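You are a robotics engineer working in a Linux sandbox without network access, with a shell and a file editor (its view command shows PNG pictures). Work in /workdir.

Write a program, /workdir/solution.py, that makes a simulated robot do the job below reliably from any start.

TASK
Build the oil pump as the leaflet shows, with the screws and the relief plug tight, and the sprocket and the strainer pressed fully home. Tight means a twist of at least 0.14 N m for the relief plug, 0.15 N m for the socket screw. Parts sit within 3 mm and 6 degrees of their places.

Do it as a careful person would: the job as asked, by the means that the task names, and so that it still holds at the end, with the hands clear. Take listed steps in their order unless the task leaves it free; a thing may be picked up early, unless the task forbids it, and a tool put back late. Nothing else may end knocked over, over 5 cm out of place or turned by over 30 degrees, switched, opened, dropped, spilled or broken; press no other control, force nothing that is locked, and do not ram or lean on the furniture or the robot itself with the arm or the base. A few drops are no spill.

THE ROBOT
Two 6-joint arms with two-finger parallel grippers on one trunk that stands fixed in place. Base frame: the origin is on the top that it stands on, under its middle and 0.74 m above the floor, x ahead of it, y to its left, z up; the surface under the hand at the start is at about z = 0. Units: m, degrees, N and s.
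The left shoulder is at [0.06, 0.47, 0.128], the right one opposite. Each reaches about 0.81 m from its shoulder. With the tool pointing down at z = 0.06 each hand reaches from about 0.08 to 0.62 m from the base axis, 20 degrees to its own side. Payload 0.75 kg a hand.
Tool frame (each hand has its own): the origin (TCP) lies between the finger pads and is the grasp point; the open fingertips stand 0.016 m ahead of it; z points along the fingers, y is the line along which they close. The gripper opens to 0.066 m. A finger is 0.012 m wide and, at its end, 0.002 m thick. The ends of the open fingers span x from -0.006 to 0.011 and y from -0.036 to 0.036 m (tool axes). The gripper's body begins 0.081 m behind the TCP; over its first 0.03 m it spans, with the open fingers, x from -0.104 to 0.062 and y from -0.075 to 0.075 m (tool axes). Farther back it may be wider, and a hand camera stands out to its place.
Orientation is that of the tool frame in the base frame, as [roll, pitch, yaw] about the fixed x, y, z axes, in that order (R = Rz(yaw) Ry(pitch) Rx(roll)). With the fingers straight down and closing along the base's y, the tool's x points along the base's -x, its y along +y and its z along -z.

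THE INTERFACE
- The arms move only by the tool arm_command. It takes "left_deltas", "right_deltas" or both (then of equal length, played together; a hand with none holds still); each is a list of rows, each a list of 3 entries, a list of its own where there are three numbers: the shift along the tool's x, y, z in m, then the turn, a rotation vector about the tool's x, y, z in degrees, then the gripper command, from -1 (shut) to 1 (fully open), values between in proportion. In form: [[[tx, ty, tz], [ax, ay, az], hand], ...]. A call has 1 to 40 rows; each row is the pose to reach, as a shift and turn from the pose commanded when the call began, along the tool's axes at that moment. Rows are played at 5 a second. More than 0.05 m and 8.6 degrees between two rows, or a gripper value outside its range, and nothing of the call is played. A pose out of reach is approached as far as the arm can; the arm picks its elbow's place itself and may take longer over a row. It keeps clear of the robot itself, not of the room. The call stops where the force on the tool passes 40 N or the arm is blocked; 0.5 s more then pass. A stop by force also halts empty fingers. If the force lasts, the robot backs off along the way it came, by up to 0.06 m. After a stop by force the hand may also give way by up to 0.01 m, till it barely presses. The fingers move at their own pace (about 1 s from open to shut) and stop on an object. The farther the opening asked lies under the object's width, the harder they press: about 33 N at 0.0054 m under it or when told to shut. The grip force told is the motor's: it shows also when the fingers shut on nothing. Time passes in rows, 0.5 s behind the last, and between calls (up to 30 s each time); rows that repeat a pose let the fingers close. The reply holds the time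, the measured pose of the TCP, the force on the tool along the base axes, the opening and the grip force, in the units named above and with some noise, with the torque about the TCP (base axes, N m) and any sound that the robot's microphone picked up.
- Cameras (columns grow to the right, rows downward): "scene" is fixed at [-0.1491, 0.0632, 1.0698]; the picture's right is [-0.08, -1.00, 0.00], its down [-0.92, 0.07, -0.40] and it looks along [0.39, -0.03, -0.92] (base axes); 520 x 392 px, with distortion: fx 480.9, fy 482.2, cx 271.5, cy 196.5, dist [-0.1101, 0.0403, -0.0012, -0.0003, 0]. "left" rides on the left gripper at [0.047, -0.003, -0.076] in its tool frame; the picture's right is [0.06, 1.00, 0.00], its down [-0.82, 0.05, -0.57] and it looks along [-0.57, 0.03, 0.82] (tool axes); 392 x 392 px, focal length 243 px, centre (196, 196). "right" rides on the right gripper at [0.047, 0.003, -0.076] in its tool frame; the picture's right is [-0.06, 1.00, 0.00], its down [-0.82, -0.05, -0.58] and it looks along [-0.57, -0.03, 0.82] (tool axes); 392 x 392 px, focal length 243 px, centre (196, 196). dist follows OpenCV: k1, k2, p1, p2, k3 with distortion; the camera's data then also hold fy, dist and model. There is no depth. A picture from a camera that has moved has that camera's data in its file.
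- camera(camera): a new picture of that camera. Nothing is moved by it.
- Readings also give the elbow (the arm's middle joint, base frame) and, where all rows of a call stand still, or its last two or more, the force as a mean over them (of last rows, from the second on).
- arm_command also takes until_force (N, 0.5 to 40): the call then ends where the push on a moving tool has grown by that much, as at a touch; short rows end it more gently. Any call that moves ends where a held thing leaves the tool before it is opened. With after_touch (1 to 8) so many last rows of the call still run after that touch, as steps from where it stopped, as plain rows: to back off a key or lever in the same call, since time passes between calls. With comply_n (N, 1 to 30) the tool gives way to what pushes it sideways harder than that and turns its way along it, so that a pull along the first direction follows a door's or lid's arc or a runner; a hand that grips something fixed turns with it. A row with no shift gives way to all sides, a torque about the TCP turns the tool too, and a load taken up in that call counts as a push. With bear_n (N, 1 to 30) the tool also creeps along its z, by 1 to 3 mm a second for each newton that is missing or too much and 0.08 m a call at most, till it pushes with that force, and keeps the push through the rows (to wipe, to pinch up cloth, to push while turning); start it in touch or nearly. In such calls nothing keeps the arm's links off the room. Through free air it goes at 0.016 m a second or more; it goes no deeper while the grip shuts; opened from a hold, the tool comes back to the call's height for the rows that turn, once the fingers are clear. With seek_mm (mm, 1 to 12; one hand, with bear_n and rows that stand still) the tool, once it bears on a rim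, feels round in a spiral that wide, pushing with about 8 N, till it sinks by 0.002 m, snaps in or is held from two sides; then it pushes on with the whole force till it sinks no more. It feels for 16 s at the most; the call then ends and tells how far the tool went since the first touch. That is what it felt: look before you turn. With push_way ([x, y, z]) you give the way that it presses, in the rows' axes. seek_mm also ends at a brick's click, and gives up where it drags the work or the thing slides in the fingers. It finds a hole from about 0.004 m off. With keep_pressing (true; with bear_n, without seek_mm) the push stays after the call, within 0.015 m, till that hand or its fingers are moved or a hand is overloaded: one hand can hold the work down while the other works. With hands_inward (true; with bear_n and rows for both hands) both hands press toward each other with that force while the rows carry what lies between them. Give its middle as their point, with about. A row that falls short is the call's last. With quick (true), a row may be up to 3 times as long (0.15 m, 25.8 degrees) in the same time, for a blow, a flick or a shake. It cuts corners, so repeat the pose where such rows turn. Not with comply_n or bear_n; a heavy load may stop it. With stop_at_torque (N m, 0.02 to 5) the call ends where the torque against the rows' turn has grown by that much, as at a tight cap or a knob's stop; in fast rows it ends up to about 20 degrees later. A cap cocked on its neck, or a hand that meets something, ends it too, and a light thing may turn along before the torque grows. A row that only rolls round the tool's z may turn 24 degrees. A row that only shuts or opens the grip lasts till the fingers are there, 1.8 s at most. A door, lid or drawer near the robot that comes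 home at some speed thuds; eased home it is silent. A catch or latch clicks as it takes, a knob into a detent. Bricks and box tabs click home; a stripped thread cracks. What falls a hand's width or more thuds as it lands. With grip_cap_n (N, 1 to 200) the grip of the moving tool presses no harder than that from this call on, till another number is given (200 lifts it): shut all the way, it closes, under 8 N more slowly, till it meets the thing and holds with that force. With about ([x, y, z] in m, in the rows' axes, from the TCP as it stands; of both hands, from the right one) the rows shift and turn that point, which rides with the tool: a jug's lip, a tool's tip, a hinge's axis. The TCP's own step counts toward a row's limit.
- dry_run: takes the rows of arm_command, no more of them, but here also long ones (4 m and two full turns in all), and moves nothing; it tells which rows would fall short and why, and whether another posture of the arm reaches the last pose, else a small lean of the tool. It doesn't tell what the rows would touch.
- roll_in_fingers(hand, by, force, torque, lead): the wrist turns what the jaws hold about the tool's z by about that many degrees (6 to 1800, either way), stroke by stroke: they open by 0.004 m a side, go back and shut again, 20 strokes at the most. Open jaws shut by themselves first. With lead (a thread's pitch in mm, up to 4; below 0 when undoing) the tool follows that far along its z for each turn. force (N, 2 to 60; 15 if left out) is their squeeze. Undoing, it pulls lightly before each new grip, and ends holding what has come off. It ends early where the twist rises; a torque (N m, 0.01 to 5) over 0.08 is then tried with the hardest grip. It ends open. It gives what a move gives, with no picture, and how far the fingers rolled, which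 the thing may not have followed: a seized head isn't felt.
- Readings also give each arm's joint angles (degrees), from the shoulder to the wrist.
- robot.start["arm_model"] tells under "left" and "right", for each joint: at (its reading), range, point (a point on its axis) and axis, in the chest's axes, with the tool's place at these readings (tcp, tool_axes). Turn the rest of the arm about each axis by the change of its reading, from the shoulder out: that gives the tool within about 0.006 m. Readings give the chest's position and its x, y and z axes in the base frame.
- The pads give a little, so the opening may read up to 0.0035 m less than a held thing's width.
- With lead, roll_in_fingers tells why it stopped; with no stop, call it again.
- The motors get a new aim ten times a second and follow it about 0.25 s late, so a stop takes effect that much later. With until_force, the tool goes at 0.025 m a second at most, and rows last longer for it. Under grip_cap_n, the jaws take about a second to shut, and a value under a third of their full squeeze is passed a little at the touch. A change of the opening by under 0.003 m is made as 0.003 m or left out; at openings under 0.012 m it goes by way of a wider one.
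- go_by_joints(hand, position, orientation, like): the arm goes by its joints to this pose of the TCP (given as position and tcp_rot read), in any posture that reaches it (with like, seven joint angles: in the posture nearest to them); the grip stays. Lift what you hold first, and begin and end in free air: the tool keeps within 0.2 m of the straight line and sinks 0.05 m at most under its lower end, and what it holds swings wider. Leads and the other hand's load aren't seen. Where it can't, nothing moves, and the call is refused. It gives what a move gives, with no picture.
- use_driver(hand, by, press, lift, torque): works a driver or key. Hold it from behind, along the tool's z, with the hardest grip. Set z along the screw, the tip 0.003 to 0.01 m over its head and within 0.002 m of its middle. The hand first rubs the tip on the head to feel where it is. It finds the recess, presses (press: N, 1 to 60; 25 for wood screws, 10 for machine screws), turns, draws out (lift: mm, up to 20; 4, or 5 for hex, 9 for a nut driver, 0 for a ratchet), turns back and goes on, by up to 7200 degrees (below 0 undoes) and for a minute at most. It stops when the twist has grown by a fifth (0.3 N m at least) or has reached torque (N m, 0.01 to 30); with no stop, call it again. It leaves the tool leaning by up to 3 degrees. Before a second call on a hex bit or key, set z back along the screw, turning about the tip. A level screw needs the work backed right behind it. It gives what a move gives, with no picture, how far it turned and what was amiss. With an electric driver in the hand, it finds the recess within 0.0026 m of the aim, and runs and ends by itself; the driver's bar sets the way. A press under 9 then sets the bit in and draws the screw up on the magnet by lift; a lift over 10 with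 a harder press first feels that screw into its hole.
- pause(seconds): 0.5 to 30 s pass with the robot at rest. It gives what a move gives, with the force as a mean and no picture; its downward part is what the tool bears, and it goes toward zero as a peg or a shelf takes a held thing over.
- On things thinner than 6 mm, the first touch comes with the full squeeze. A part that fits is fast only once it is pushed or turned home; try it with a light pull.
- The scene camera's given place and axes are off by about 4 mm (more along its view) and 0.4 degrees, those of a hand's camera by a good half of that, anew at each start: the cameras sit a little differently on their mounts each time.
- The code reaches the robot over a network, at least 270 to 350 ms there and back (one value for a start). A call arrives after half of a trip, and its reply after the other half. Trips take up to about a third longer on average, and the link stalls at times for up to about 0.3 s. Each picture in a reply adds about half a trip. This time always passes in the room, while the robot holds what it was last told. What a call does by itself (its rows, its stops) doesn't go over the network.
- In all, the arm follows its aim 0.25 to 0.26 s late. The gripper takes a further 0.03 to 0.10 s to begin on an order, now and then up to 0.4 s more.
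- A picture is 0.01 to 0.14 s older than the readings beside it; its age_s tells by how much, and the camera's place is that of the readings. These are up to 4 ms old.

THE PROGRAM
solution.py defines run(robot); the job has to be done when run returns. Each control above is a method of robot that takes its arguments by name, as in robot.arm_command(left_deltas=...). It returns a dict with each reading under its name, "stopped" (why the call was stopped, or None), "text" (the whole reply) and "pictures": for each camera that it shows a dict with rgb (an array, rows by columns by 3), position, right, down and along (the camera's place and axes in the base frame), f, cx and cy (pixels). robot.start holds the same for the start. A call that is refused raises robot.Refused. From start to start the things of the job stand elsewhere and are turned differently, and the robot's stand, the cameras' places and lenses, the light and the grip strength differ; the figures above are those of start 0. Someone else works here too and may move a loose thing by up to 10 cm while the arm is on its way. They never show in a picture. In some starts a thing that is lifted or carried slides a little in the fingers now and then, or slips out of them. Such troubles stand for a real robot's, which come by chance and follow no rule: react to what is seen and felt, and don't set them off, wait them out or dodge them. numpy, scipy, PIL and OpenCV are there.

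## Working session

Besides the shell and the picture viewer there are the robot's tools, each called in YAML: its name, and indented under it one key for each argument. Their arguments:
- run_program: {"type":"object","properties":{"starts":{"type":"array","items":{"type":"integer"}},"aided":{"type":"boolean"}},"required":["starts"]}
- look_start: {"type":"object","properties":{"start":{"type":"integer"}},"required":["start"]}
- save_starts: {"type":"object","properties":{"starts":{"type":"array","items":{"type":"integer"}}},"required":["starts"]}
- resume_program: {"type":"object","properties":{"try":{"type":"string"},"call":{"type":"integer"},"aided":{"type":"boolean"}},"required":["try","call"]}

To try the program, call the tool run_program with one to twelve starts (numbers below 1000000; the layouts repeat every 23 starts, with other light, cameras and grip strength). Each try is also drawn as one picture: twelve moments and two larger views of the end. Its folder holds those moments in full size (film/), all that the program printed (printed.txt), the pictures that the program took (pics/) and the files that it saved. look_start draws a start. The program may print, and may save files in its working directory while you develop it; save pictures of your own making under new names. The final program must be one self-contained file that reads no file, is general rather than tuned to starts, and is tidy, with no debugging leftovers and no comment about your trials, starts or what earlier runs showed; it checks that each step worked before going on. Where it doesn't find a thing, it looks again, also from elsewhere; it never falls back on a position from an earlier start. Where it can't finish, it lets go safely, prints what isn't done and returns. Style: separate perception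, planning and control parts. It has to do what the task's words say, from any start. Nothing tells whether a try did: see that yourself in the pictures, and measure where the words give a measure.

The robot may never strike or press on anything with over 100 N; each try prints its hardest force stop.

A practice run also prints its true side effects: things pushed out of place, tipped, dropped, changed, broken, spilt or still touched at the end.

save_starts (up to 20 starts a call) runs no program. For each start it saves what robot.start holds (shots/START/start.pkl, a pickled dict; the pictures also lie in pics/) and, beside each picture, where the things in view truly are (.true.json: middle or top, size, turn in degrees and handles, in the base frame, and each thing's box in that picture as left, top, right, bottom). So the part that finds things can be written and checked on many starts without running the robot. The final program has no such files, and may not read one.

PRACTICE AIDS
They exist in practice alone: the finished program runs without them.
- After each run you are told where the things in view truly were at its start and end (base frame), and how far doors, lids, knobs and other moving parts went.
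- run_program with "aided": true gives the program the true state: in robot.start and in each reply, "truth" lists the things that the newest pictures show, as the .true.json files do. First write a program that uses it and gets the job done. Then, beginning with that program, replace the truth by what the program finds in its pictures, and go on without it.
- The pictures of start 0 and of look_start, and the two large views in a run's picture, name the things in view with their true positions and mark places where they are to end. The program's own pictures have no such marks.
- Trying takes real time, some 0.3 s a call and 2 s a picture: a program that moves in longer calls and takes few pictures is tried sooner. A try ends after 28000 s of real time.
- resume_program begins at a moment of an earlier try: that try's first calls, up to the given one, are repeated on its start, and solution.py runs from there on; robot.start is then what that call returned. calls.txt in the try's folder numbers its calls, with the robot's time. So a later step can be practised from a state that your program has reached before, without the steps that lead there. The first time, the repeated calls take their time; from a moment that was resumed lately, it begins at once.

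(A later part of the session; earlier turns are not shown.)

```bash
cd /workdir && cat src/00_head.py src/10_geom.py src/20_shape.py src/30_things.py
```

```text
"""Builds the gear oil pump of the leaflet with two soft-jointed arms.

Parts of the program, in order: geometry helpers, shapes of the things, perception, arm control,
planning, and the assembly steps. Lengths are in mm and angles in degrees, except at the robot's interface.
"""
import itertools
from dataclasses import dataclass

import cv2
import numpy as np
from scipy.ndimage import map_coordinates
from scipy.spatial import ConvexHull

# ---------------------------------------------------------------------------------------------------------
# Geometry helpers
# ---------------------------------------------------------------------------------------------------------

UP = np.array([0.0, 0.0, 1.0])


def rotation(vector):
    """Rotation matrix of a rotation vector in degrees."""
    return cv2.Rodrigues(np.radians(np.asarray(vector, float)))[0]


def rotation_vector(R):
    axis = np.array([R[2, 1] - R[1, 2], R[0, 2] - R[2, 0], R[1, 0] - R[0, 1]]) / 2
    sine, cosine = np.linalg.norm(axis), (np.trace(R) - 1) / 2
    if sine < 1e-7:
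        return np.degrees(axis if cosine > 0 else cv2.Rodrigues(R)[0].ravel())
    return axis / sine * np.degrees(np.arctan2(sine, cosine))


def from_angles(roll, pitch, yaw):
    return rotation((0, 0, yaw)) @ rotation((0, pitch, 0)) @ rotation((roll, 0, 0))


def to_angles(R):
    return np.degrees([np.arctan2(R[2, 1], R[2, 2]), -np.arcsin(R[2, 0]), np.arctan2(R[1, 0], R[0, 0])])


def nearest_rotation(M):
    u, _, vt = np.linalg.svd(M)
    return u @ vt


def pose(p=(0, 0, 0), R=None):
    T = np.eye(4)
    T[:3, 3] = p
    if R is not None:
        T[:3, :3] = R
    return T


def flat_pose(x, y, z=0.0, yaw=0.0):
    return pose((x, y, z), rotation((0, 0, yaw)))


def inverse(T):
    return pose(-T[:3, :3].T @ T[:3, 3], T[:3, :3].T)


def apply(T, points):
    return np.asarray(points, float) @ T[:3, :3].T + T[:3, 3]


def shifted(T, shift):
    return pose(T[:3, 3] + shift, T[:3, :3])


def nudged(T, step):
    """The pose shifted by step[:3] and turned about its own origin by step[3:], both in the outer frame."""
    return pose(T[:3, 3] + step[:3], rotation(step[3:]) @ T[:3, :3])


def difference(A, B):
    """The step that takes B to A."""
    return np.r_[A[:3, 3] - B[:3, 3], rotation_vector(A[:3, :3] @ B[:3, :3].T)]


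def lever(offset):
    """Turns a step of a body's origin into the step of a point that lies offset from it."""
    M = np.eye(6)
    M[:3, 3:] = np.radians(np.cross(np.eye(3), offset).T)
    return M


def between(A, B, count):
    """So many poses in even steps from A to B, without A."""
    return [nudged(A, difference(B, A) * (k + 1) / count) for k in range(count)]


def pointing_down(yaw, pitch=0.0):
    """The tool's axes with the fingers down, leaning forward by pitch; its camera is on the side away from yaw."""
    return rotation((0, 0, yaw)) @ rotation((0, -pitch, 0)) @ np.diag([-1.0, 1.0, -1.0])


def yaw_of(T):
    return np.degrees(np.arctan2(T[1, 0] - T[0, 1], T[0, 0] + T[1, 1]))


def tilt_of(T):
    return np.degrees(np.arccos(np.clip(T[2, 2], -1, 1)))


def wrapped(angle, period=360.0):
    return (angle + period / 2) % period - period / 2


def nearest_look_alike(T, before, symmetry):
    """Of the level poses that look the same, the one that is turned most like the one before."""
    if before is None:
        return T
    turn = wrapped(yaw_of(T) - yaw_of(before), symmetry) if symmetry else 0.0
    return flat_pose(*T[:3, 3], yaw_of(before) + turn)


def heading(angle):
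    return np.array([np.cos(np.radians(angle)), np.sin(np.radians(angle)), 0.0])


def unit(v):
    return v / np.maximum(np.linalg.norm(v, axis=-1, keepdims=True), 1e-9)


def arc(x, y, r, start=0.0, end=360.0, count=None):
    """Points on a circle's arc, counterclockwise."""
    count = count or max(3, int(abs(end - start) / 360 * max(24, 3 * r)) + 1)
    a = np.radians(np.linspace(start, end, count))
    return np.c_[x + r * np.cos(a), y + r * np.sin(a)]


def rectangle(hx, hy, r=0.0, x=0.0, y=0.0):
    """A closed counterclockwise outline with corners of radius r."""
    corners = [arc(x + sx * (hx - r), y + sy * (hy - r), r, a, a + 90, 7 if r else 1)
               for sx, sy, a in ((1, 1, 0), (-1, 1, 90), (-1, -1, 180), (1, -1, 270))]
    return np.vstack(corners + [corners[0][:1]])


def box_surface(low, high, spacing):
    steps = [np.linspace(a, b, int(np.ceil((b - a) / spacing)) + 1) for a, b in zip(low, high)]
    grid = np.stack(np.meshgrid(*steps), -1).reshape(-1, 3)
    return grid[((grid == low) | (grid == high)).any(1)]


def toothed(count, flank):
    """The closed outline of a wheel with a tooth on its x axis; a flank is (radius, half width) from root to tip."""
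    flank = np.asarray(flank, float)
    tooth = np.vstack([flank * (1, -1), flank[::-1]])
    return np.vstack([tooth @ rotation((0, 0, 360 * k / count))[:2, :2].T for k in range(count)] + [tooth[:1]])


# ---------------------------------------------------------------------------------------------------------
# Shapes: what a thing hides, and which of its edges show in which colour channel
# ---------------------------------------------------------------------------------------------------------

BRIGHT, BLUE, RED, GOLD, GREEN, ANY = range(6)
NEAR_SIDE, ALL_ROUND, FAR_SIDE = -1, 0, 1


class Shape:
    """A rigid thing as convex solids, edge samples and upright cylinder walls, in its own frame.

    An edge sample has a point, a tangent, an outward direction, a colour channel, a sign that is +1 where
    the channel is higher on the inner side, and the side of the thing, as seen, on which it shows.
    """

    def __init__(self):
        self.solids = []
        self.samples = np.zeros((0, 12))
        self.walls = []

    def hull(self, points):
        points = np.asarray(points, float)
        planes = np.unique(ConvexHull(points).equations.round(4), axis=0)
        self.solids.append((points, planes))
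        return self

    def prism(self, outline, z0, z1):
        return self.hull([(x, y, z) for x, y in outline for z in (z0, z1)])

    def cylinder(self, x, y, r, z0, z1):
        return self.prism(arc(x, y, r, count=17), z0, z1)

    def turned(self, *profile):
        """A round solid about the z axis, from radii and heights."""
        count = 17 if max(profile)[0] < 10 else 33
        return self.hull([(x, y, z) for r, z in profile for x, y in arc(0, 0, r, count=count)])

    def edge(self, outline, z, channel, sign, spacing=2.0, count=None, shows=ALL_ROUND):
        """Samples a level edge whose inner side lies to the left."""
        outline = np.asarray(outline, float)
        steps = np.diff(outline, axis=0)
        along = np.r_[0, np.cumsum(np.linalg.norm(steps, axis=1))]
        count = count or max(2, int(along[-1] / spacing))
        s = (np.arange(count) + 0.5) / count * along[-1]
        points = np.c_[np.interp(s, along, outline[:, 0]), np.interp(s, along, outline[:, 1]), np.full(count, z)]
        tangent = np.c_[unit(steps[np.searchsorted(along, s) - 1]), np.zeros(count)]
        rows = np.c_[points, tangent, np.cross(tangent, UP), np.tile((channel, sign, shows), (count, 1))]
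        self.samples = np.vstack([self.samples, rows])
        return self

    def line(self, a, b, outward, channel, sign, count):
        """Samples a straight edge that runs in any direction."""
        a, b = np.asarray(a, float), np.asarray(b, float)
        points = a + (np.arange(count)[:, None] + 0.5) / count * (b - a)
        rest = np.tile([*unit(b - a), *outward, channel, sign, 0], (count, 1))
        self.samples = np.vstack([self.samples, np.c_[points, rest]])
        return self

    def ring(self, x, y, r, z, channel, sign, count=24, shows=ALL_ROUND):
        return self.edge(arc(x, y, r, count=3 * count + 1), z, channel, sign, count=count, shows=shows)

    def hole(self, x, y, r, z, count=20):
        return self.ring(x, y, r, z, BRIGHT, -1, count)

    def wall(self, x, y, r, z0, z1, channel, sign):
        self.walls.append((x, y, r, z0, z1, channel, sign))
        return self

    def corners(self):
        return np.vstack([points for points, _ in self.solids])

    def edges_from(self, eye):
        """All edge samples, with the outlines that the round walls have from this point of view."""
        rows = [self.samples]
        for x, y, r, z0, z1, channel, sign in self.walls:
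            to_eye = eye[:2] - (x, y)
            bearing = np.degrees(np.arctan2(to_eye[1], to_eye[0]))
            spread = np.degrees(np.arccos(min(r / max(np.linalg.norm(to_eye), 1e-6), 1.0)))
            for side in (-1, 1):
                out = heading(bearing + side * spread)
                for z in np.linspace(z0, z1, max(3, int((z1 - z0) / 1.2))):
                    rows.append([[x + r * out[0], y + r * out[1], z, *UP, *out, channel, sign, 0]])
        return np.vstack(rows)

    def hides(self, eye, points):
        """Which of the points lie behind or inside the thing, all in its own frame."""
        hidden = np.zeros(len(points), bool)
        rays = points - eye
        for _, planes in self.solids:
            height = planes[:, :3] @ eye + planes[:, 3]
            rate = rays @ planes[:, :3].T
            rate[np.abs(rate) < 1e-9] = 1e-9
            crossing = -height / rate
            enter = np.where(rate < 0, crossing, 0.0).max(axis=1)
            leave = np.where(rate > 0, crossing, 1.0).min(axis=1)
            hidden |= np.maximum(enter, 0.0) < np.minimum(leave, 1.0) - 1e-4
        return hidden


class Outline(Shape):
    """A shape as it shows in any position and light: its outline and its marks, as edges of any colour."""

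    SPACING = 1.6

    def __init__(self, shape):
        super().__init__()
        self.solids, self.samples = shape.solids, shape.samples.copy()
        self.samples[:, 9:11] = ANY, 0

    def rim(self, points, eye):
        """Edge samples round one convex solid."""
        rays, middle = points - eye, points.mean(0)
        ahead, *across = np.linalg.svd([middle - eye])[2]
        ring = points[cv2.convexHull(np.float32(rays @ np.transpose(across) / (rays @ ahead)[:, None]), returnPoints=False).ravel()]
        steps = np.roll(ring, -1, axis=0) - ring
        outward = np.cross(steps, unit(ring - eye))
        outward *= np.sign((outward * (ring - middle)).sum(1))[:, None]
        along = np.r_[0, np.cumsum(np.linalg.norm(outward, axis=1))]
        index, fraction = np.divmod(np.interp(np.arange(0.5, along[-1], self.SPACING), along, np.arange(len(along))), 1)
        k = index.astype(int)
        return np.c_[ring[k] + steps[k] * fraction[:, None], unit(steps[k]), unit(outward[k]), np.tile((ANY, 0, 0), (len(k), 1))]

    def edges_from(self, eye):
        rims = np.vstack([self.rim(points, eye) for points, _ in self.solids])
        beyond = eye + 3 * (rims[:, :3] + 0.8 * rims[:, 6:9] - eye)
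        return np.vstack([self.samples, rims[~self.hides(eye, beyond)]])


# ---------------------------------------------------------------------------------------------------------
# The things of the job, each in its own frame: origin under its middle, z up
# ---------------------------------------------------------------------------------------------------------

PLATE_TOP, BODY_TOP, POCKET_FLOOR, COLLAR_TOP, TRAY_TOP = 8.0, 51.5, 27.0, 63.5, 14.7
SHAFT_AT, IDLER_AT, STRAINER_AT, RELIEF_AT = (0, 16), (0, -16), (0, 78), (0, -78)
DOWELS_AT = [(-31, 16), (31, -16)]
SCREWS_AT = [(29, 45), (-29, -45), (-29, 45), (29, -45)]


def body_shape():
    """The pump body on its blue plate."""
    s = Shape().prism(rectangle(70, 115), 0, PLATE_TOP).prism(rectangle(42, 58, 12.3), PLATE_TOP, POCKET_FLOOR)
    s.edge(rectangle(69.8, 114.7), 0, BLUE, 1, 3.0).edge(rectangle(69.8, 114.7), PLATE_TOP, BLUE, 1, 3.0, shows=FAR_SIDE)
    for x in (-58, 58):
        for y in (-103, 103):
            s.cylinder(x, y, 7.2, PLATE_TOP, 15.5).ring(x, y, 8.3, 9.0, BLUE, -1, 16)
    flank = np.vstack([[(19, -58)], arc(29.7, -45.7, 12.3, 270, 360), arc(29.7, 45.7, 12.3, 0, 90), [(19, 58)]])
    lobe = np.vstack([[(16, 58)], arc(0, 78, 16, 0, 180), [(-16, 58)]])
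    for side in (1, -1):
        s.prism(flank * side, PLATE_TOP, BODY_TOP - 1).prism(rectangle(19, 11, y=47) * side, PLATE_TOP, BODY_TOP - 1)
        s.prism(lobe * side, PLATE_TOP, BODY_TOP).edge(lobe * side, PLATE_TOP, BLUE, -1, 3.0)
        s.edge(flank * side, BODY_TOP, BRIGHT, 1).edge(flank * side, PLATE_TOP, BLUE, -1, 3.0)
        s.edge(arc(*SHAFT_AT, 19.9, -25, 205) * side, BODY_TOP, BRIGHT, -1)
    for x, y in SCREWS_AT + DOWELS_AT:
        s.hole(x, y, 4.05, BODY_TOP, 16)
    s.edge(lobe, BODY_TOP, BRIGHT, 1).hole(*STRAINER_AT, 8.45, BODY_TOP, 24)
    s.cylinder(*RELIEF_AT, 15, BODY_TOP, COLLAR_TOP).ring(*RELIEF_AT, 15.1, COLLAR_TOP, BRIGHT, 1, 30)
    return s


def tray_shape(half_width):
    s = Shape().prism(rectangle(90, half_width), 0, 3.6).prism(rectangle(70, half_width), 0, TRAY_TOP)
    s.edge(rectangle(90, half_width), 0, RED, 1, 2.5)
    for side in (1, -1):
        end = np.array([(72, -half_width), (90, -half_width), (90, half_width), (72, half_width)])
        s.edge(end * side, 3.6, RED, 1, 2.5, shows=FAR_SIDE)
        s.edge(np.array([(67, half_width), (-67, half_width)]) * side, TRAY_TOP, RED, 1, 2.5, shows=FAR_SIDE)
        s.cylinder(80 * side, 0, 7.2, 0, 11).ring(80 * side, 0, 8.3, 4.6, RED, -1)
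    return s


def rod_shape(length):
    s = Shape().turned((5, 0), (6, 1), (6, length - 1.2), (4.8, length))
    return s.ring(0, 0, 5.95, length - 1.4, BRIGHT, 1).ring(0, 0, 5.9, 0.7, ANY, 0)


def with_teeth(shape, z):
    outline = toothed(9, [(11.95, 2.8), (15.5, 2.7), (18.3, 1.4)])
    return shape.cylinder(0, 0, 17, z, z + 24).edge(outline, z + 23.8, BRIGHT, 1, count=135)


def pin_shape():
    return rod_shape(37).wall(0, 0, 5.9, 3, 35, ANY, 0)


def drive_gear_shape():
    return with_teeth(rod_shape(92).wall(0, 0, 5.9, 50, 88, ANY, 0), 13)


def idler_gear_shape():
    return with_teeth(Shape(), 0).hole(0, 0, 5.95, 23.6)


def dowel_shape():
    s = Shape().turned((3, 0), (4, 1.1), (4, 22.9), (3, 24)).wall(0, 0, 3.9, 3, 22, ANY, 0)
    return s.ring(0, 0, 3.6, 22.9, ANY, 0, 16, shows=FAR_SIDE).ring(0, 0, 3.9, 0.7, ANY, 0, 16)


def piston_shape():
    return Shape().cylinder(0, 0, 7, 0, 22).ring(0, 0, 7.1, 21.3, BRIGHT, 1).ring(0, 0, 7, 0.5, ANY, 0)


def spring_shape():
    return Shape().cylinder(0, 0, 6, 0, 21).ring(0, 0, 5.9, 20.5, GREEN, 1, shows=FAR_SIDE).wall(0, 0, 6.1, 12, 20, GREEN, 1)


def plug_shape():
    head = arc(0, 0, 13.8, count=7)
    return Shape().cylinder(0, 0, 7, 0, 6).prism(head, 6, 19).edge(head, 18.9, BRIGHT, 1, count=48)


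def cover_shape():
    rib = np.array([(-3.1, 2), (-3.1, -41), (3.1, -41), (3.1, 2)])
    s = Shape().prism(rectangle(42, 58, 12), 0, 9.2).edge(rectangle(41.9, 57.6, 11.9), 9.2, BRIGHT, 1, count=150)
    for x, y in SCREWS_AT:
        s.hole(x, y, 4.5, 9.2, 16)
    for x, y in DOWELS_AT:
        s.hole(x, y, 4.3, 9.2, 16)
    s.cylinder(*SHAFT_AT, 13.6, 9.2, 26.7).ring(*SHAFT_AT, 13.6, 26.6, BRIGHT, 1, 30).hole(*SHAFT_AT, 6.2, 26.6)
    return s.prism(rib, 9.2, 18.3).edge(rib, 18.3, BRIGHT, 1, count=30).edge(rib, 9.2, BRIGHT, -1, count=30)


def screw_shape():
    s = Shape().turned((3.2, 0), (3.9, 0.8), (3.9, 20)).turned((6.5, 20), (6.5, 27.4), (5.9, 28))
    return s.ring(0, 0, 3.9, 0.7, ANY, 0, 16).ring(0, 0, 6.5, 27.5, BRIGHT, 1).hole(0, 0, 3.1, 27.5, 12)


def seal_shape():
    return Shape().cylinder(0, 0, 12, 0, 9).ring(0, 0, 12.3, 6.5, RED, 1, 30).ring(0, 0, 5.9, 6.5, RED, -1)


def sprocket_shape():
    s, teeth = Shape().cylinder(0, 0, 24, 0, 6), toothed(18, [(23.3, 3.1), (25.6, 2.1), (27.4, 0.9)])
    s.edge(teeth, 5.7, ANY, 0, count=108, shows=FAR_SIDE).edge(teeth, 0.3, ANY, 0, count=108, shows=NEAR_SIDE)
    return s.cylinder(0, 0, 12.8, 6, 18).ring(0, 0, 12.8, 17.6, BRIGHT, 1, shows=NEAR_SIDE).hole(0, 0, 6.05, 17.6)


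def strainer_shape():
    s = Shape().turned((7, 0), (8, 1), (8, 58)).turned((11, 14), (11, 16)).turned((8, 56), (25, 68), (25, 80))
    s.wall(0, 0, 7.9, 22, 54, ANY, 0).ring(0, 0, 11, 15.6, BRIGHT, 1)
    return s.ring(0, 0, 25.1, 80, BRIGHT, 1, 48).ring(0, 0, 25, 67.8, ANY, 0, 48)


def key_shape():
    return Shape().cylinder(0, 0, 5, 0, 106).prism(rectangle(9, 40), 104, 125)


def leaflet_shape():
    """The leaflet on its stand, from the middle of its lower edge, leaning back along x."""
    s = Shape().hull([(x, y, z) for x, z in ((0, 0), (147, 266), (195, 0)) for y in (-210, 210)])
    for side in (1, -1):
        s.line((0, 210 * side, 0), (147, 210 * side, 266), (0, side, 0), BRIGHT, 1, 40)
    s.line((0, -210, 0), (0, 210, 0), (-1, 0, 0), BRIGHT, 1, 60)
    return s.line((147, -210, 266), (147, 210, 266), unit(np.array([147, 0, 266])), BRIGHT, 1, 40)


def trunk_shape(shoulders):
    """The robot's mast and the feet of its arms, with the room that the robot keeps round them."""
    s = Shape().cylinder(0, 0, 55, 0, 80).cylinder(0, 0, 35, 0, 900)
    for x, y, _ in shoulders:
        s.cylinder(x, y, 100, 0, 12).cylinder(x, y, 97, 0, 195)
    return s


FINGER_SECTIONS = np.array([(16, 3.5, 0, 2.2), (14, 7.8, 0.2, 3.6), (-18, 15, 3.4, 17), (-46, 27, 6.5, 24),
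                            (-56, 28, 7, 29), (-81, 24, 7, 29)])
FINGERTIP = np.array([0.0, 0.0, 16.0])
GRIPPER_BOXES = [((-22, -78, -115), (22, 78, -81)), ((-120, -22, -150), (-60, 22, -100)),
                 ((38, -14, -90), (62, 14, -70)), ((-35, -35, -230), (35, 35, -120))]


def gripper_points(opening):
    """Points all over the fingers and the gripper's body, in the tool's frame."""
    depths = np.r_[16, 14:-82:-6]
    half, inner, outer = (np.interp(-depths, -FINGER_SECTIONS[:, 0], FINGER_SECTIONS[:, k]) for k in (1, 2, 3))
    fingers = [np.c_[half * across, side * (opening / 2 + face), depths]
               for across in (-1, -0.5, 0, 0.5, 1) for face in (inner, outer) for side in (1, -1)]
    return np.vstack(fingers + [box_surface(low, high, 14) for low, high in GRIPPER_BOXES])


def fingers_shape(opening):
    """The fingers in the tool's frame."""
    s = Shape()
    for side in (1, -1):
        for first, last in ((0, 2), (2, 3), (3, 5)):
            s.hull([(x, side * (opening / 2 + y), z) for z, half, inner, outer in FINGER_SECTIONS[first:last + 1]
                    for x in (-half, half) for y in (inner, outer)])
    return s


def finger_edges(opening):
    """The edges of the fingers that the hand's camera sees."""
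    s = Shape()
    for side in (1, -1):
        for a, b, outward, count in (((7.73, 3.44, 14), (14.31, 16.93, -18), (1, 0, 0.3), 40),
                                     ((-3.13, 0.26, 14), (-20.89, 5.19, -35), (0, -side, 0), 50),
                                     ((2.2, 0.08, 16.23), (-2.2, 0.08, 16.23), (0, -side, 0), 8)):
            s.line(*(np.array([a, b]) + (0, opening / 2, 0)) * (1, side, 1), outward, BRIGHT, -1, count)
    return s
```

```bash
cd /workdir && cat src/35_parts.py src/40_view.py src/45_fit.py src/55_bench.py src/57_overview.py
```

```text
# ---------------------------------------------------------------------------------------------------------
# The parts in the leaflet's order, and how each is held and fitted
# ---------------------------------------------------------------------------------------------------------

COVER_TOP, SHAFT_TOP, DOWEL_TOP = BODY_TOP + 9.2, 106.0, 65.3
SEATED, LOOSE, HELD, PLACED, STUCK = "in its seat", "loose", "held", "in its place", "stuck over its place"


@dataclass(eq=False)
class Part:
    """Heights are those of the part's foot over the bench; the hold is a point of the part, for the fingertips."""

    name: str
    shape: Shape
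    seat: tuple               # its tray, and x, y, z and turn in that; None for a part that lies loose
    hold: tuple
    width: float              # between the fingers
    place: tuple              # x and y on the body
    mouths: tuple             # where it enters a hole or meets a pin, from the top down
    let_go: float
    home: float
    pressed_at: tuple = None  # the opening of the fingers that press it home, and the height where they end
    push: float = 0.0         # N, for a press fit
    snaps: bool = False
    squeeze: float = 200.0    # N, at most
    grasp_period: float = 0   # the fingers close along its x, or multiples of this from it; 0 for any way
    period: float = 0         # the turns in which it fits; 0 for any
    symmetry: float = 0       # the turn after which it looks the same; 0 if it is round
    lead: float = 0.0         # of its thread
    turned_at: float = 0.0    # the height on it of the fingertips that turn it
    tight: float = 0.0        # N m

    def __post_init__(self):
        self.where = SEATED if self.seat else LOOSE
        self.pose = self.information = None
        self.height = self.shape.corners()[:, 2].max()
        self.sinks = self.pressed_at is not None and self.pressed_at[1] > self.home + self.height + 2
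        self.failed_holds = []


def list_parts():
    parts = [
        Part("idler pin", pin_shape(), ("left", 45, -25, 4), (0, 0, 29), 12, IDLER_AT, (POCKET_FLOOR,), 16, 14, (0, 51)),
        Part("drive gear", drive_gear_shape(), ("left", 45, 30, 4, -90), (0, 0, 72), 12, SHAFT_AT,
             (BODY_TOP - 13, POCKET_FLOOR), 16, 14, (0, SHAFT_TOP), symmetry=40),
        Part("idler gear", idler_gear_shape(), None, (0, 0, 17), 36, IDLER_AT, (BODY_TOP,), 36.5, POCKET_FLOOR,
             (16, BODY_TOP), grasp_period=20, period=40, symmetry=40)]
    for number, (seat, place) in enumerate(zip((-48, -8), DOWELS_AT), 1):
        parts.append(Part(f"dowel {number}", dowel_shape(), ("left", seat, -30, 4), (0, 0, 17.5), 8, place,
                          (BODY_TOP,), 41.3, 41.3, (0, DOWEL_TOP), push=30))
    parts += [
        Part("relief piston", piston_shape(), ("right", 20, 36, 4), (0, 0, 17), 14, RELIEF_AT, (COLLAR_TOP,), 49, 14,
             (0, COLLAR_TOP)),
        Part("relief spring", spring_shape(), ("right", 20, 0, 4), (0, 0, 16), 12, RELIEF_AT, (COLLAR_TOP,), 50, 36,
             (0, COLLAR_TOP), squeeze=10),
        Part("relief plug", plug_shape(), ("right", -30, -38, 9, -60), (0, 0, 11), 24, RELIEF_AT, (COLLAR_TOP,), 62, 58,
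             grasp_period=60, symmetry=60, lead=1.35, turned_at=11, tight=0.14),
        Part("cover", cover_shape(), None, (*SHAFT_AT, 14), 27.5, (0, 0), (SHAFT_TOP, DOWEL_TOP), BODY_TOP + 0.5,
             BODY_TOP, (16, BODY_TOP + 26.7), grasp_period=180, period=360, symmetry=360)]
    for number, (seat, place) in enumerate(zip(((-48, 36), (-14, 36), (-48, 0), (-14, 0)), SCREWS_AT), 1):
        parts.append(Part(f"screw {number}", screw_shape(), ("right", *seat, 4), (0, 0, 21.5), 13, place,
                          (COVER_TOP,), BODY_TOP - 2, 42, lead=1.25, turned_at=23.5, tight=0.15))
    return parts + [
        Part("shaft seal", seal_shape(), None, (0, 0, 2.5), 24, SHAFT_AT, (SHAFT_TOP,), 79.4, 79.4, (16, 88.4), push=22),
        Part("sprocket", sprocket_shape(), None, (0, 0, 8), 25.6, SHAFT_AT, (SHAFT_TOP,), 89.3, 89.3, (16, 107.3),
             push=35, snaps=True, symmetry=20),
        Part("strainer", strainer_shape(), ("left", -45, 30, 4), (0, 0, 69), 50, STRAINER_AT, (BODY_TOP,), 38, 38,
             (24, 118), push=35, snaps=True)]


# ---------------------------------------------------------------------------------------------------------
# Perception: pictures and edge fitting
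# ---------------------------------------------------------------------------------------------------------

class View:
    """One picture with its lens, split into the colour channels that the edge search uses."""

    MIX = np.array([[0.33, 0.45, 0.22], [-0.8, 0.0, 0.8], [1.0, -1.0, 0.0], [0.4, 0.3, -0.7], [-1.0, 1.0, 0.0]])

    def __init__(self, picture):
        self.rgb = np.asarray(picture["rgb"], np.float32)
        self.rgb = self.rgb * np.clip(120 / (np.median(self.rgb) + 1), 1.0, 1.6)
        self.focal = np.array([picture["f"], picture.get("fy", picture["f"])], float)
        self.centre = np.array([picture["cx"], picture["cy"]], float) - 0.5
        self.free = np.ones(self.rgb.shape[:2], np.uint8)
        if np.any(picture.get("dist", 0)):
            self.straighten(np.asarray(picture["dist"], float))
        axes = np.array([picture["right"], picture["down"], picture["along"]]).T
        self.told_pose = pose(np.asarray(picture["position"]) * 1000, nearest_rotation(axes))
        self.smooth = cv2.GaussianBlur(self.rgb, (0, 0), 0.6)
        self.height, self.width = self.free.shape

    def straighten(self, distortion, border=20):
        """Takes the lens's distortion out of the picture."""
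        before, after = (np.r_[np.c_[np.diag(self.focal), self.centre + shift], [(0, 0, 1)]] for shift in (0, border))
        size = tuple(int(n) + 2 * border for n in self.free.shape[::-1])
        maps = cv2.initUndistortRectifyMap(before, distortion, None, after, size, cv2.CV_32FC1)
        self.rgb = cv2.remap(self.rgb, *maps, cv2.INTER_CUBIC, borderMode=cv2.BORDER_REPLICATE)
        self.free, self.centre = cv2.remap(self.free, *maps, cv2.INTER_NEAREST), self.centre + border

    def project(self, points):
        """Pixels of points given in the camera's frame."""
        return points[..., :2] / np.maximum(points[..., 2:], 1.0) * self.focal + self.centre

    def silhouette(self, shape, in_camera, margin=0):
        mask = np.zeros_like(self.free)
        for points, _ in shape.solids:
            pixels = self.project(apply(in_camera, points)).clip(-2000, 2000)
            cv2.fillConvexPoly(mask, cv2.convexHull(np.int32(pixels.round())), 1)
        if margin:
            mask = cv2.dilate(mask, cv2.getStructuringElement(cv2.MORPH_ELLIPSE, (2 * margin + 1,) * 2))
        return mask

    def is_free(self, pixels):
        column, row = np.int32(pixels[..., 0].round()), np.int32(pixels[..., 1].round())
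        inside = (column >= 3) & (column < self.width - 3) & (row >= 3) & (row < self.height - 3)
        return inside & (self.free[row.clip(0, self.height - 1), column.clip(0, self.width - 1)] > 0)

    def colours(self, pixels):
        flat = pixels.reshape(-1, 2)
        values = [map_coordinates(self.smooth[..., c], (flat[:, 1], flat[:, 0]), order=1, mode="nearest")
                  for c in range(3)]
        return np.stack(values, -1).reshape(pixels.shape[:-1] + (3,))

    def place_edges(self, edges, in_camera):
        """Pixels of edge samples and their outward normals in the picture."""
        points = apply(in_camera, edges[:, :3])
        pixels = self.project(points)
        tangent = unit(self.project(points + 0.1 * edges[:, 3:6] @ in_camera[:3, :3].T) - pixels)
        outward = self.project(points + 0.1 * edges[:, 6:9] @ in_camera[:3, :3].T) - pixels
        normals = np.c_[tangent[:, 1], -tangent[:, 0]]
        return pixels, normals * np.sign((normals * outward).sum(1) + 1e-12)[:, None]

    def edge_responses(self, edges, pixels, normals, reach, step=0.5):
        """How much each place along each normal looks like the wanted edge: (offsets, responses)."""
        offsets = np.arange(-reach - 1, reach + 1.01, step)
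        sideways = np.array([-0.8, 0.8])[:, None, None, None] * np.c_[-normals[:, 1], normals[:, 0]][:, None]
        colours = self.colours(pixels[:, None] + offsets[:, None] * normals[:, None] + sideways).mean(0)
        gap = int(round(1 / step))
        drop = colours[:, :-2 * gap] - colours[:, 2 * gap:]
        channel, sign = edges[:, 9].astype(int), edges[:, 10:11]
        response = np.einsum("nkc,nc->nk", drop, self.MIX[np.minimum(channel, GREEN)])
        response = np.where(sign == 0, np.abs(response), response * sign)
        response[channel == ANY] = np.linalg.norm(drop[channel == ANY], axis=2) / 1.5
        return offsets[gap:-gap], response

    def find_edges(self, edges, pixels, normals, reach):
        """The offset along each normal to the likeliest edge, and that edge's contrast."""
        offsets, response = self.edge_responses(edges, pixels, normals, reach)
        mid = response[:, 1:-1]
        peaks = (mid >= response[:, :-2]) & (mid > response[:, 2:])
        merit = np.where(peaks, np.sqrt(np.maximum(mid, 0)), 0) * np.exp(-0.5 * (offsets[1:-1] / reach) ** 2)
        rows, best = np.arange(len(edges)), merit.argmax(1) + 1
        a, b, c = response[rows, best - 1], response[rows, best], response[rows, best + 1]
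        fraction = np.clip(0.5 * (a - c) / np.minimum(a - 2 * b + c, -1e-6), -0.5, 0.5)
        return offsets[best] + fraction * (offsets[1] - offsets[0]), np.where(merit.max(1) > 0, b, 0.0)


class Thing:
    """A shape, where it is believed to be, and how well that is known (an information matrix of its pose)."""

    def __init__(self, name, shape, at=None, spread=None):
        self.name, self.shape = name, shape
        self.pose = np.eye(4) if at is None else at
        self.information = None if spread is None else information_of(spread)


def information_of(spread):
    return np.diag(1.0 / np.asarray(spread, float) ** 2)


def visible_edges(view, camera, things, blockers=()):
    """The edge samples of each thing, in its own frame, that this camera pose can see."""
    eye, found = camera[:3, 3], []
    for thing in things:
        local_eye = apply(inverse(thing.pose), eye)
        edges = thing.shape.edges_from(local_eye)
        points = apply(inverse(camera) @ thing.pose, edges[:, :3])
        shows = ((local_eye - edges[:, :3]) * edges[:, 6:9]).sum(1) * edges[:, 11] <= 0
        found.append(edges[view.is_free(view.project(points)) & (points[:, 2] > 20) & shows])
    probes = np.vstack([apply(t.pose, e[:, :3] + 0.7 * e[:, 6:9] + 0.5 * UP) for t, e in zip(things, found)])
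    seen = np.ones(len(probes), bool)
    for thing in [*things, *blockers]:
        back = inverse(thing.pose)
        seen[seen] = ~thing.shape.hides(apply(back, eye), apply(back, probes[seen]))
    return [e[keep] for e, keep in zip(found, np.split(seen, np.cumsum([len(e) for e in found])[:-1]))]


class Fit:
    """Moves the camera, some things, or both, till their edges lie on those of the picture."""

    EDGE_NOISE = 0.8
    MIN_CONTRAST = 7.0

    def __init__(self, view, camera, things, camera_information=None, moving=(), blockers=()):
        self.view, self.camera, self.blockers = view, camera, blockers
        self.things = [Thing(t.name, t.shape, t.pose) for t in things]
        self.moving = [things.index(t) for t in moving]
        self.priors = [(t.pose, t.information) for t in moving]
        self.priors.append((camera, information_of([1e-4] * 6) if camera_information is None else camera_information))
        self.bloom = 0.0
        self.covariance, self.matched, self.expected = None, {}, {}

    def run(self, reaches, camera=None):
        """Searches within each reach in turn, from the believed camera pose or from the given one."""
        edges, self.camera = None, self.camera if camera is None else camera
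        for turn, reach in enumerate(reaches):
            if edges is None or turn == len(reaches) // 2:
                edges = visible_edges(self.view, self.camera, self.things, self.blockers)
            self.improve(edges, reach)
        return self

    def improve(self, edges, reach):
        size = 6 * len(self.priors) + 1
        rows, offsets, weights = [np.zeros((0, size))], [[]], [[]]
        for index, (thing, own) in enumerate(zip(self.things, edges)):
            self.expected[thing.name], self.matched[thing.name] = len(own), 0
            if not len(own):
                continue
            in_camera = inverse(self.camera) @ thing.pose
            pixels, normals = self.view.place_edges(own, in_camera)
            swell = own[:, 10] * (own[:, 9] == BRIGHT)
            offset, contrast = self.view.find_edges(own, pixels + normals * (self.bloom * swell)[:, None], normals, reach)
            seen = apply(in_camera, own[:, :3])
            pull = np.c_[normals, -(normals * seen[:, :2]).sum(1) / seen[:, 2]] * self.view.focal[0] / seen[:, 2:]
            pull, points = pull @ self.camera[:3, :3].T, apply(thing.pose, own[:, :3])
            J = np.zeros((len(own), size))
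            J[:, -7:-1] = -np.c_[pull, np.radians(np.cross(points - self.camera[:3, 3], pull))]
            J[:, -1] = swell
            if index in self.moving:
                k = 6 * self.moving.index(index)
                J[:, k:k + 6] = np.c_[pull, np.radians(np.cross(points - thing.pose[:3, 3], pull))]
            strong = contrast > self.MIN_CONTRAST
            self.matched[thing.name] = int((strong & (np.abs(offset) < 0.8)).sum())
            rows.append(J)
            offsets.append(offset)
            weights.append(strong * np.minimum(contrast / 30, 1))
        self.solve(np.vstack(rows), np.concatenate(offsets), np.concatenate(weights) / self.EDGE_NOISE ** 2, reach)

    def solve(self, J, offsets, weights, reach):
        poses = [self.things[i].pose for i in self.moving] + [self.camera]
        prior, pull = np.zeros((J.shape[1],) * 2), np.zeros(J.shape[1])
        for k, (now, (before, information)) in enumerate(zip(poses, self.priors)):
            block = slice(6 * k, 6 * k + 6)
            prior[block, block], pull[block] = information, information @ difference(before, now)
        prior[-1, -1] = 1 / 0.15 ** 2
        pull[-1] = -prior[-1, -1] * self.bloom
        step = np.zeros(J.shape[1])
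        for scale in (1.0, 0.5, 0.3, 0.25):
            w = weights / (1 + ((offsets - J @ step) / max(scale * reach, 0.45)) ** 2)
            H = prior + J.T @ (J * w[:, None])
            step = np.linalg.solve(H, pull + J.T @ (w * offsets))
        for k, index in enumerate(self.moving):
            self.things[index].pose = nudged(poses[k], step[6 * k:6 * k + 6])
        self.camera, self.bloom = nudged(self.camera, step[-7:-1]), self.bloom + step[-1]
        self.covariance = np.linalg.inv(H)

    def share(self, *things):
        """Which part of the edges that should show was found, of the given things or of all."""
        names = [t.name for t in things or self.things]
        return sum(self.matched[n] for n in names) / max(sum(self.expected[n] for n in names), 1)

    def count(self):
        return sum(self.matched.values())

    def pose_of(self, thing):
        return next(t.pose for t in self.things if t.name == thing.name)

    def covariance_of(self, thing):
        k = 6 * [self.things[i].name for i in self.moving].index(thing.name)
        return self.covariance[k:k + 6, k:k + 6]


class Evidence:
    """The blurred slopes of a picture, for scoring many placements of edges at once."""

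    def __init__(self, view, blur):
        soft = cv2.GaussianBlur(view.rgb, (0, 0), blur)
        channels = np.concatenate([soft @ view.MIX.T.astype(np.float32), soft.mean(2, keepdims=True)], axis=2)
        slopes = np.stack(np.gradient(channels, axis=(1, 0)), -1) * view.free[..., None, None] * (blur / 12)
        slopes[[0, -1]] = slopes[:, [0, -1]] = 0
        self.view, self.slopes = view, slopes.reshape(-1, 2)

    def score(self, edges, points, tangents, outwards):
        """How well each placement shows; points are placements by samples by 3, all in the camera's frame."""
        view = self.view
        x, y, z = np.moveaxis(points.astype(np.float32), -1, 0)
        x, y = x / np.maximum(z, 1), y / np.maximum(z, 1)
        column = np.int32((x * float(view.focal[0]) + float(view.centre[0] + 0.5)).clip(0, view.width - 1))
        row = np.int32((y * float(view.focal[1]) + float(view.centre[1] + 0.5)).clip(0, view.height - 1))
        slope = self.slopes[(row * view.width + column) * 6 + edges[:, 9].astype(np.int32)]
        (tx, ty, tz), (ox, oy, oz) = np.float32(tangents.T), np.float32(outwards.T)
        nx, ny = ty - y * tz, x * tz - tx
        drop = (slope[..., 0] * nx + slope[..., 1] * ny) / np.hypot(nx, ny).clip(1e-6)
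        drop *= -np.sign(nx * (ox - x * oz) + ny * (oy - y * oz))
        drop = np.where(edges[:, 10] == 0, np.abs(drop), drop * np.float32(edges[:, 10]))
        return np.tanh(np.maximum(drop, 0)).mean(-1)


def best_apart(candidates, scores, distance, count):
    """Indices of the best candidates that differ from each other by more than the distance."""
    scores, chosen = scores.astype(float), []
    while len(chosen) < count and np.isfinite(scores).any():
        chosen.append(int(scores.argmax()))
        scores[np.abs(candidates - candidates[chosen[-1]]).max(1) <= distance] = -np.inf
    return chosen


def some_of(rows, count):
    return rows[np.linspace(0, len(rows) - 1, min(count, len(rows))).astype(int)]


def edges_in(frame, edges):
    """Edge samples in another frame."""
    return np.c_[apply(frame, edges[:, :3]), edges[:, 3:6] @ frame[:3, :3].T, edges[:, 6:9] @ frame[:3, :3].T, edges[:, 9:]]


def likely_turns(view, camera, things, span, count):
    """Camera poses, turned by up to span from the given one, from which the things' edges show best."""
    seen = zip(things, visible_edges(view, camera, things))
    edges = some_of(np.vstack([edges_in(inverse(camera) @ t.pose, e) for t, e in seen]), 200)
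    if len(edges) < 30:
        return []
    pan, roll = np.arange(-span, span + 0.1, 0.7), np.arange(-0.7 * span, 0.7 * span + 0.1, 1.4)
    turns = np.array([(a, b, c) for a in pan for b in pan for c in roll])
    matrices = np.array([rotation(t) for t in turns])
    scores = Evidence(view, 2.5).score(edges, edges[:, :3] @ matrices, edges[:, 3:6], edges[:, 6:9])
    return [camera @ pose(R=matrices[i]) for i in best_apart(turns, scores, 1.5, count)]


def resting(shape, tilt, turn):
    """The pose of a shape that rests on a level place at the origin, leaning by tilt toward the heading of turn."""
    R = rotation((0, 0, turn)) @ rotation((0, tilt, 0))
    middle = R[:, 2] * shape.corners()[:, 2].max() / 2
    return pose((-middle[0], -middle[1], -(shape.corners() @ R[2]).min()), R)


def grid_over(area, grain):
    """Points of the bench, from the lowest x and y of an area to its highest."""
    return np.stack(np.meshgrid(*(np.arange(a, b, grain) for a, b in zip(*area)), [0.0]), -1).reshape(-1, 3)


def in_sight(view, camera, places, blockers):
    near_free = cv2.dilate(view.free, np.ones((41, 41)))
    pixels = view.project(apply(inverse(camera), places)).clip(0, (view.width - 1, view.height - 1))
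    seen = near_free[tuple(np.int32(pixels).T[::-1])] > 0
    for thing in blockers:
        back = inverse(thing.pose)
        seen[seen] = ~thing.shape.hides(apply(back, camera[:3, 3]), apply(back, places[seen] + UP))
    return seen


def likely_poses(shots, shape, places, rests, grain, count):
    """Of all the rests at all the places, the poses in which the shape's edges show best in the views together."""
    scores = np.zeros((len(rests), len(places)))
    for view, camera in shots:
        back, distance = inverse(camera), np.linalg.norm(camera[:3, 3] - places.mean(0))
        evidence = Evidence(view, max(0.8, 0.55 * grain * view.focal[0] / distance))
        tiles = np.unique((places - places.min(0)) // (0.5 * min(distance, 600)), axis=0, return_inverse=True)[1].ravel()
        for tile, (k, rest) in itertools.product(range(tiles.max() + 1), enumerate(rests)):
            eye = apply(inverse(shifted(rest, places[tiles == tile].mean(0))), camera[:3, 3])
            edges = shape.edges_from(eye)
            edges = edges[((eye - edges[:, :3]) * edges[:, 6:9]).sum(1) * edges[:, 11] <= 0]
            edges = some_of(edges[~shape.hides(eye, edges[:, :3] + 0.7 * edges[:, 6:9] + 0.5 * UP)], 56)
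            edges = edges_in(pose(R=back[:3, :3]) @ rest, edges)
            points = apply(back, places[tiles == tile])[:, None] + edges[:, :3]
            scores[k, tiles == tile] += evidence.score(edges, points, edges[:, 3:6], edges[:, 6:9])
    best = np.argsort(-scores.ravel())[:5000]
    rest, place = np.divmod(best, len(places))
    chosen = best_apart(np.c_[places[place, :2] / grain, rest], scores.ravel()[best], 2.5, count)
    return [shifted(rests[rest[i]], places[place[i]]) for i in chosen]


def spot(view, camera, shape, area, span, blockers=(), count=5):
    """Where a shape may stand on the bench: (share of its edges found, pose) for the likeliest places, best first.

    The area is its lowest and its highest x and y; the shape is tried in turns over the span, around zero.
    """
    radius = np.linalg.norm(shape.corners()[:, :2], axis=1).max()
    pixel = np.linalg.norm(camera[:3, 3] - (*np.mean(area, axis=0), 0)) / view.focal[0]
    grain = max(1.3 * pixel, 1.5, 0.65 * np.sqrt(radius))
    places, step = grid_over(area, grain), np.degrees(1.8 * grain / radius)
    places = places[in_sight(view, camera, places, blockers)]
    turns = (np.arange(int(span / step) + 1) + 0.5) * span / (int(span / step) + 1) - span / 2
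    rests, found = [flat_pose(0, 0, 0, turn) for turn in turns], []
    for start in likely_poses([(view, camera)], shape, places, rests, grain, count) if len(places) else []:
        thing = Thing("sought", shape, start, (grain, grain, 0.2, 0.1, 0.1, step))
        fit = Fit(view, camera, [thing], None, [thing], blockers).run((max(3, 1.5 * grain / pixel), 3, 2, 2))
        found.append((fit.count() / max(fit.expected["sought"], 0.35 * len(shape.samples)), fit.pose_of(thing)))
    return sorted(found, key=lambda item: -item[0])


def fit_in_views(shots, shape, start, blockers, leeway=1.0):
    """Fits a shape to several views at once, free to move any way: (share of its edges found, pose)."""
    to_middle = lever(start[:3, 2] * shape.corners()[:, 2].max() / 2)
    thing, fits = Thing("sought", shape, start), []
    for reach in (6, 4, 3, 2, 2):
        thing.information, fits = to_middle.T @ information_of(np.array([3, 3, 2, 5, 5, 5]) * leeway) @ to_middle, []
        for view, camera in shots:
            fits.append(Fit(view, camera, [thing], None, [thing], blockers).run((reach,)))
            thing.pose, thing.information = fits[-1].pose_of(thing), np.linalg.inv(fits[-1].covariance_of(thing))
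    least = 0.5 * len(visible_edges(*shots[0], [thing])[0]) + 15
    return sum(f.count() for f in fits) / sum(max(f.expected["sought"], least) for f in fits), thing.pose


class Bench:
    """What is believed about the things on the bench."""

    def __init__(self, trunk):
        self.body = Thing("body", body_shape())
        self.trays = {"left": Thing("left tray", tray_shape(55)), "right": Thing("right tray", tray_shape(56))}
        self.key, self.leaflet, self.trunk = Thing("hex key", key_shape()), Thing("leaflet", leaflet_shape()), trunk
        self.parts = list_parts()

    def part(self, name):
        return next(p for p in self.parts if p.name == name)

    def seat_parts(self):
        """Puts the parts that come in the trays into their seats."""
        self.key.pose = self.trays["right"].pose @ flat_pose(52, -38)
        for part in self.parts:
            if part.where == SEATED:
                part.pose = self.trays[part.seat[0]].pose @ flat_pose(*part.seat[1:])

    def standing(self):
        return [p for p in self.parts if p.pose is not None and p.where != HELD]

    def landmarks(self):
        """The things whose places are known well."""
        sides = [side for side, tray in self.trays.items() if tray.information is None]
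        parts = [p for p in self.parts if p.where == PLACED or (p.where == SEATED and p.seat[0] in sides)]
        return [self.body] + [self.trays[side] for side in sides] + parts

    def loose(self):
        return [p for p in self.parts if p.where == LOOSE]

    def fixtures(self):
        return [self.body, *self.trays.values(), self.key, self.leaflet, self.trunk]

    def obstacles(self):
        return self.fixtures() + self.standing()

    def place_of(self, part, height, turn=0.0):
        return self.body.pose @ flat_pose(*part.place, height, turn)

    def turn_of(self, T):
        return yaw_of(inverse(self.body.pose) @ T)

    def fitting_turn(self, part):
        """A turn against the body in which the part fits: the idler gear has to mesh with the drive gear."""
        if part.name == "idler gear":
            return 20 - self.turn_of(self.part("drive gear").pose)
        return 0.0


class Overview:
    """The fixed camera. Its pictures are laid over each other, so that the dark arms drop out as they move."""

    WORKSPACE = np.array([(-100, -550), (600, 680)])

    def __init__(self, robot, bench):
        self.robot, self.bench = robot, bench
        self.picture = robot.start["pictures"]["scene"]

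    def shoot(self, afresh=False):
        picture = self.robot.camera(camera="scene")["pictures"]["scene"]
        old, new = (np.asarray(p["rgb"], np.float32) for p in (self.picture, picture))
        hidden = (old.max(axis=2) > new.max(axis=2) + 12) & (not afresh)
        self.picture = {**picture, "rgb": np.where(hidden[..., None], old, new)}

    def find_fixtures(self):
        """Places the body, the trays and the leaflet; gives the share of the edges found of the one that shows worst."""
        view, bench, found, shares = View(self.picture), self.bench, [], []

        def find(thing, area):
            share, thing.pose = (spot(view, view.told_pose, thing.shape, area, 90, found) or [(0.0, thing.pose)])[0]
            found.append(thing)
            shares.append(share)

        find(bench.body, ((50, -250), (480, 350)))
        middle = bench.body.pose[:2, 3]
        for side, area in (("left", ((-200, 120), (200, 400))), ("right", ((-200, -400), (200, -120)))):
            find(bench.trays[side], middle + area)
            bench.trays[side].information = information_of([2.5, 2.5, 0.05, 0.02, 0.02, 0.8])
        find(bench.leaflet, middle + ((50, -350), (350, 350)))
        log("fixtures", np.array(shares))  #DEV
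        bench.seat_parts()
        return min(shares)

    def places_of(self, part):
        """Where a part may be lying: (share of its edges found, pose), best first."""
        view, bench = View(self.picture), self.bench
        blockers = [bench.body, *bench.trays.values(), bench.leaflet]
        return spot(view, view.told_pose, part.shape, self.WORKSPACE, part.symmetry, blockers)

    def darkness(self, point):
        """How dark the picture is round a point of the bench, as where the robot hides it."""
        view = View(self.picture)
        around = point + np.stack(np.meshgrid(*[np.linspace(-80, 80, 9)] * 2, [0]), -1).reshape(-1, 3)
        pixels = view.project(apply(inverse(view.told_pose), around))
        return np.mean((view.colours(pixels).max(1) < 0.6 * np.median(view.rgb)) | ~view.is_free(pixels))
```

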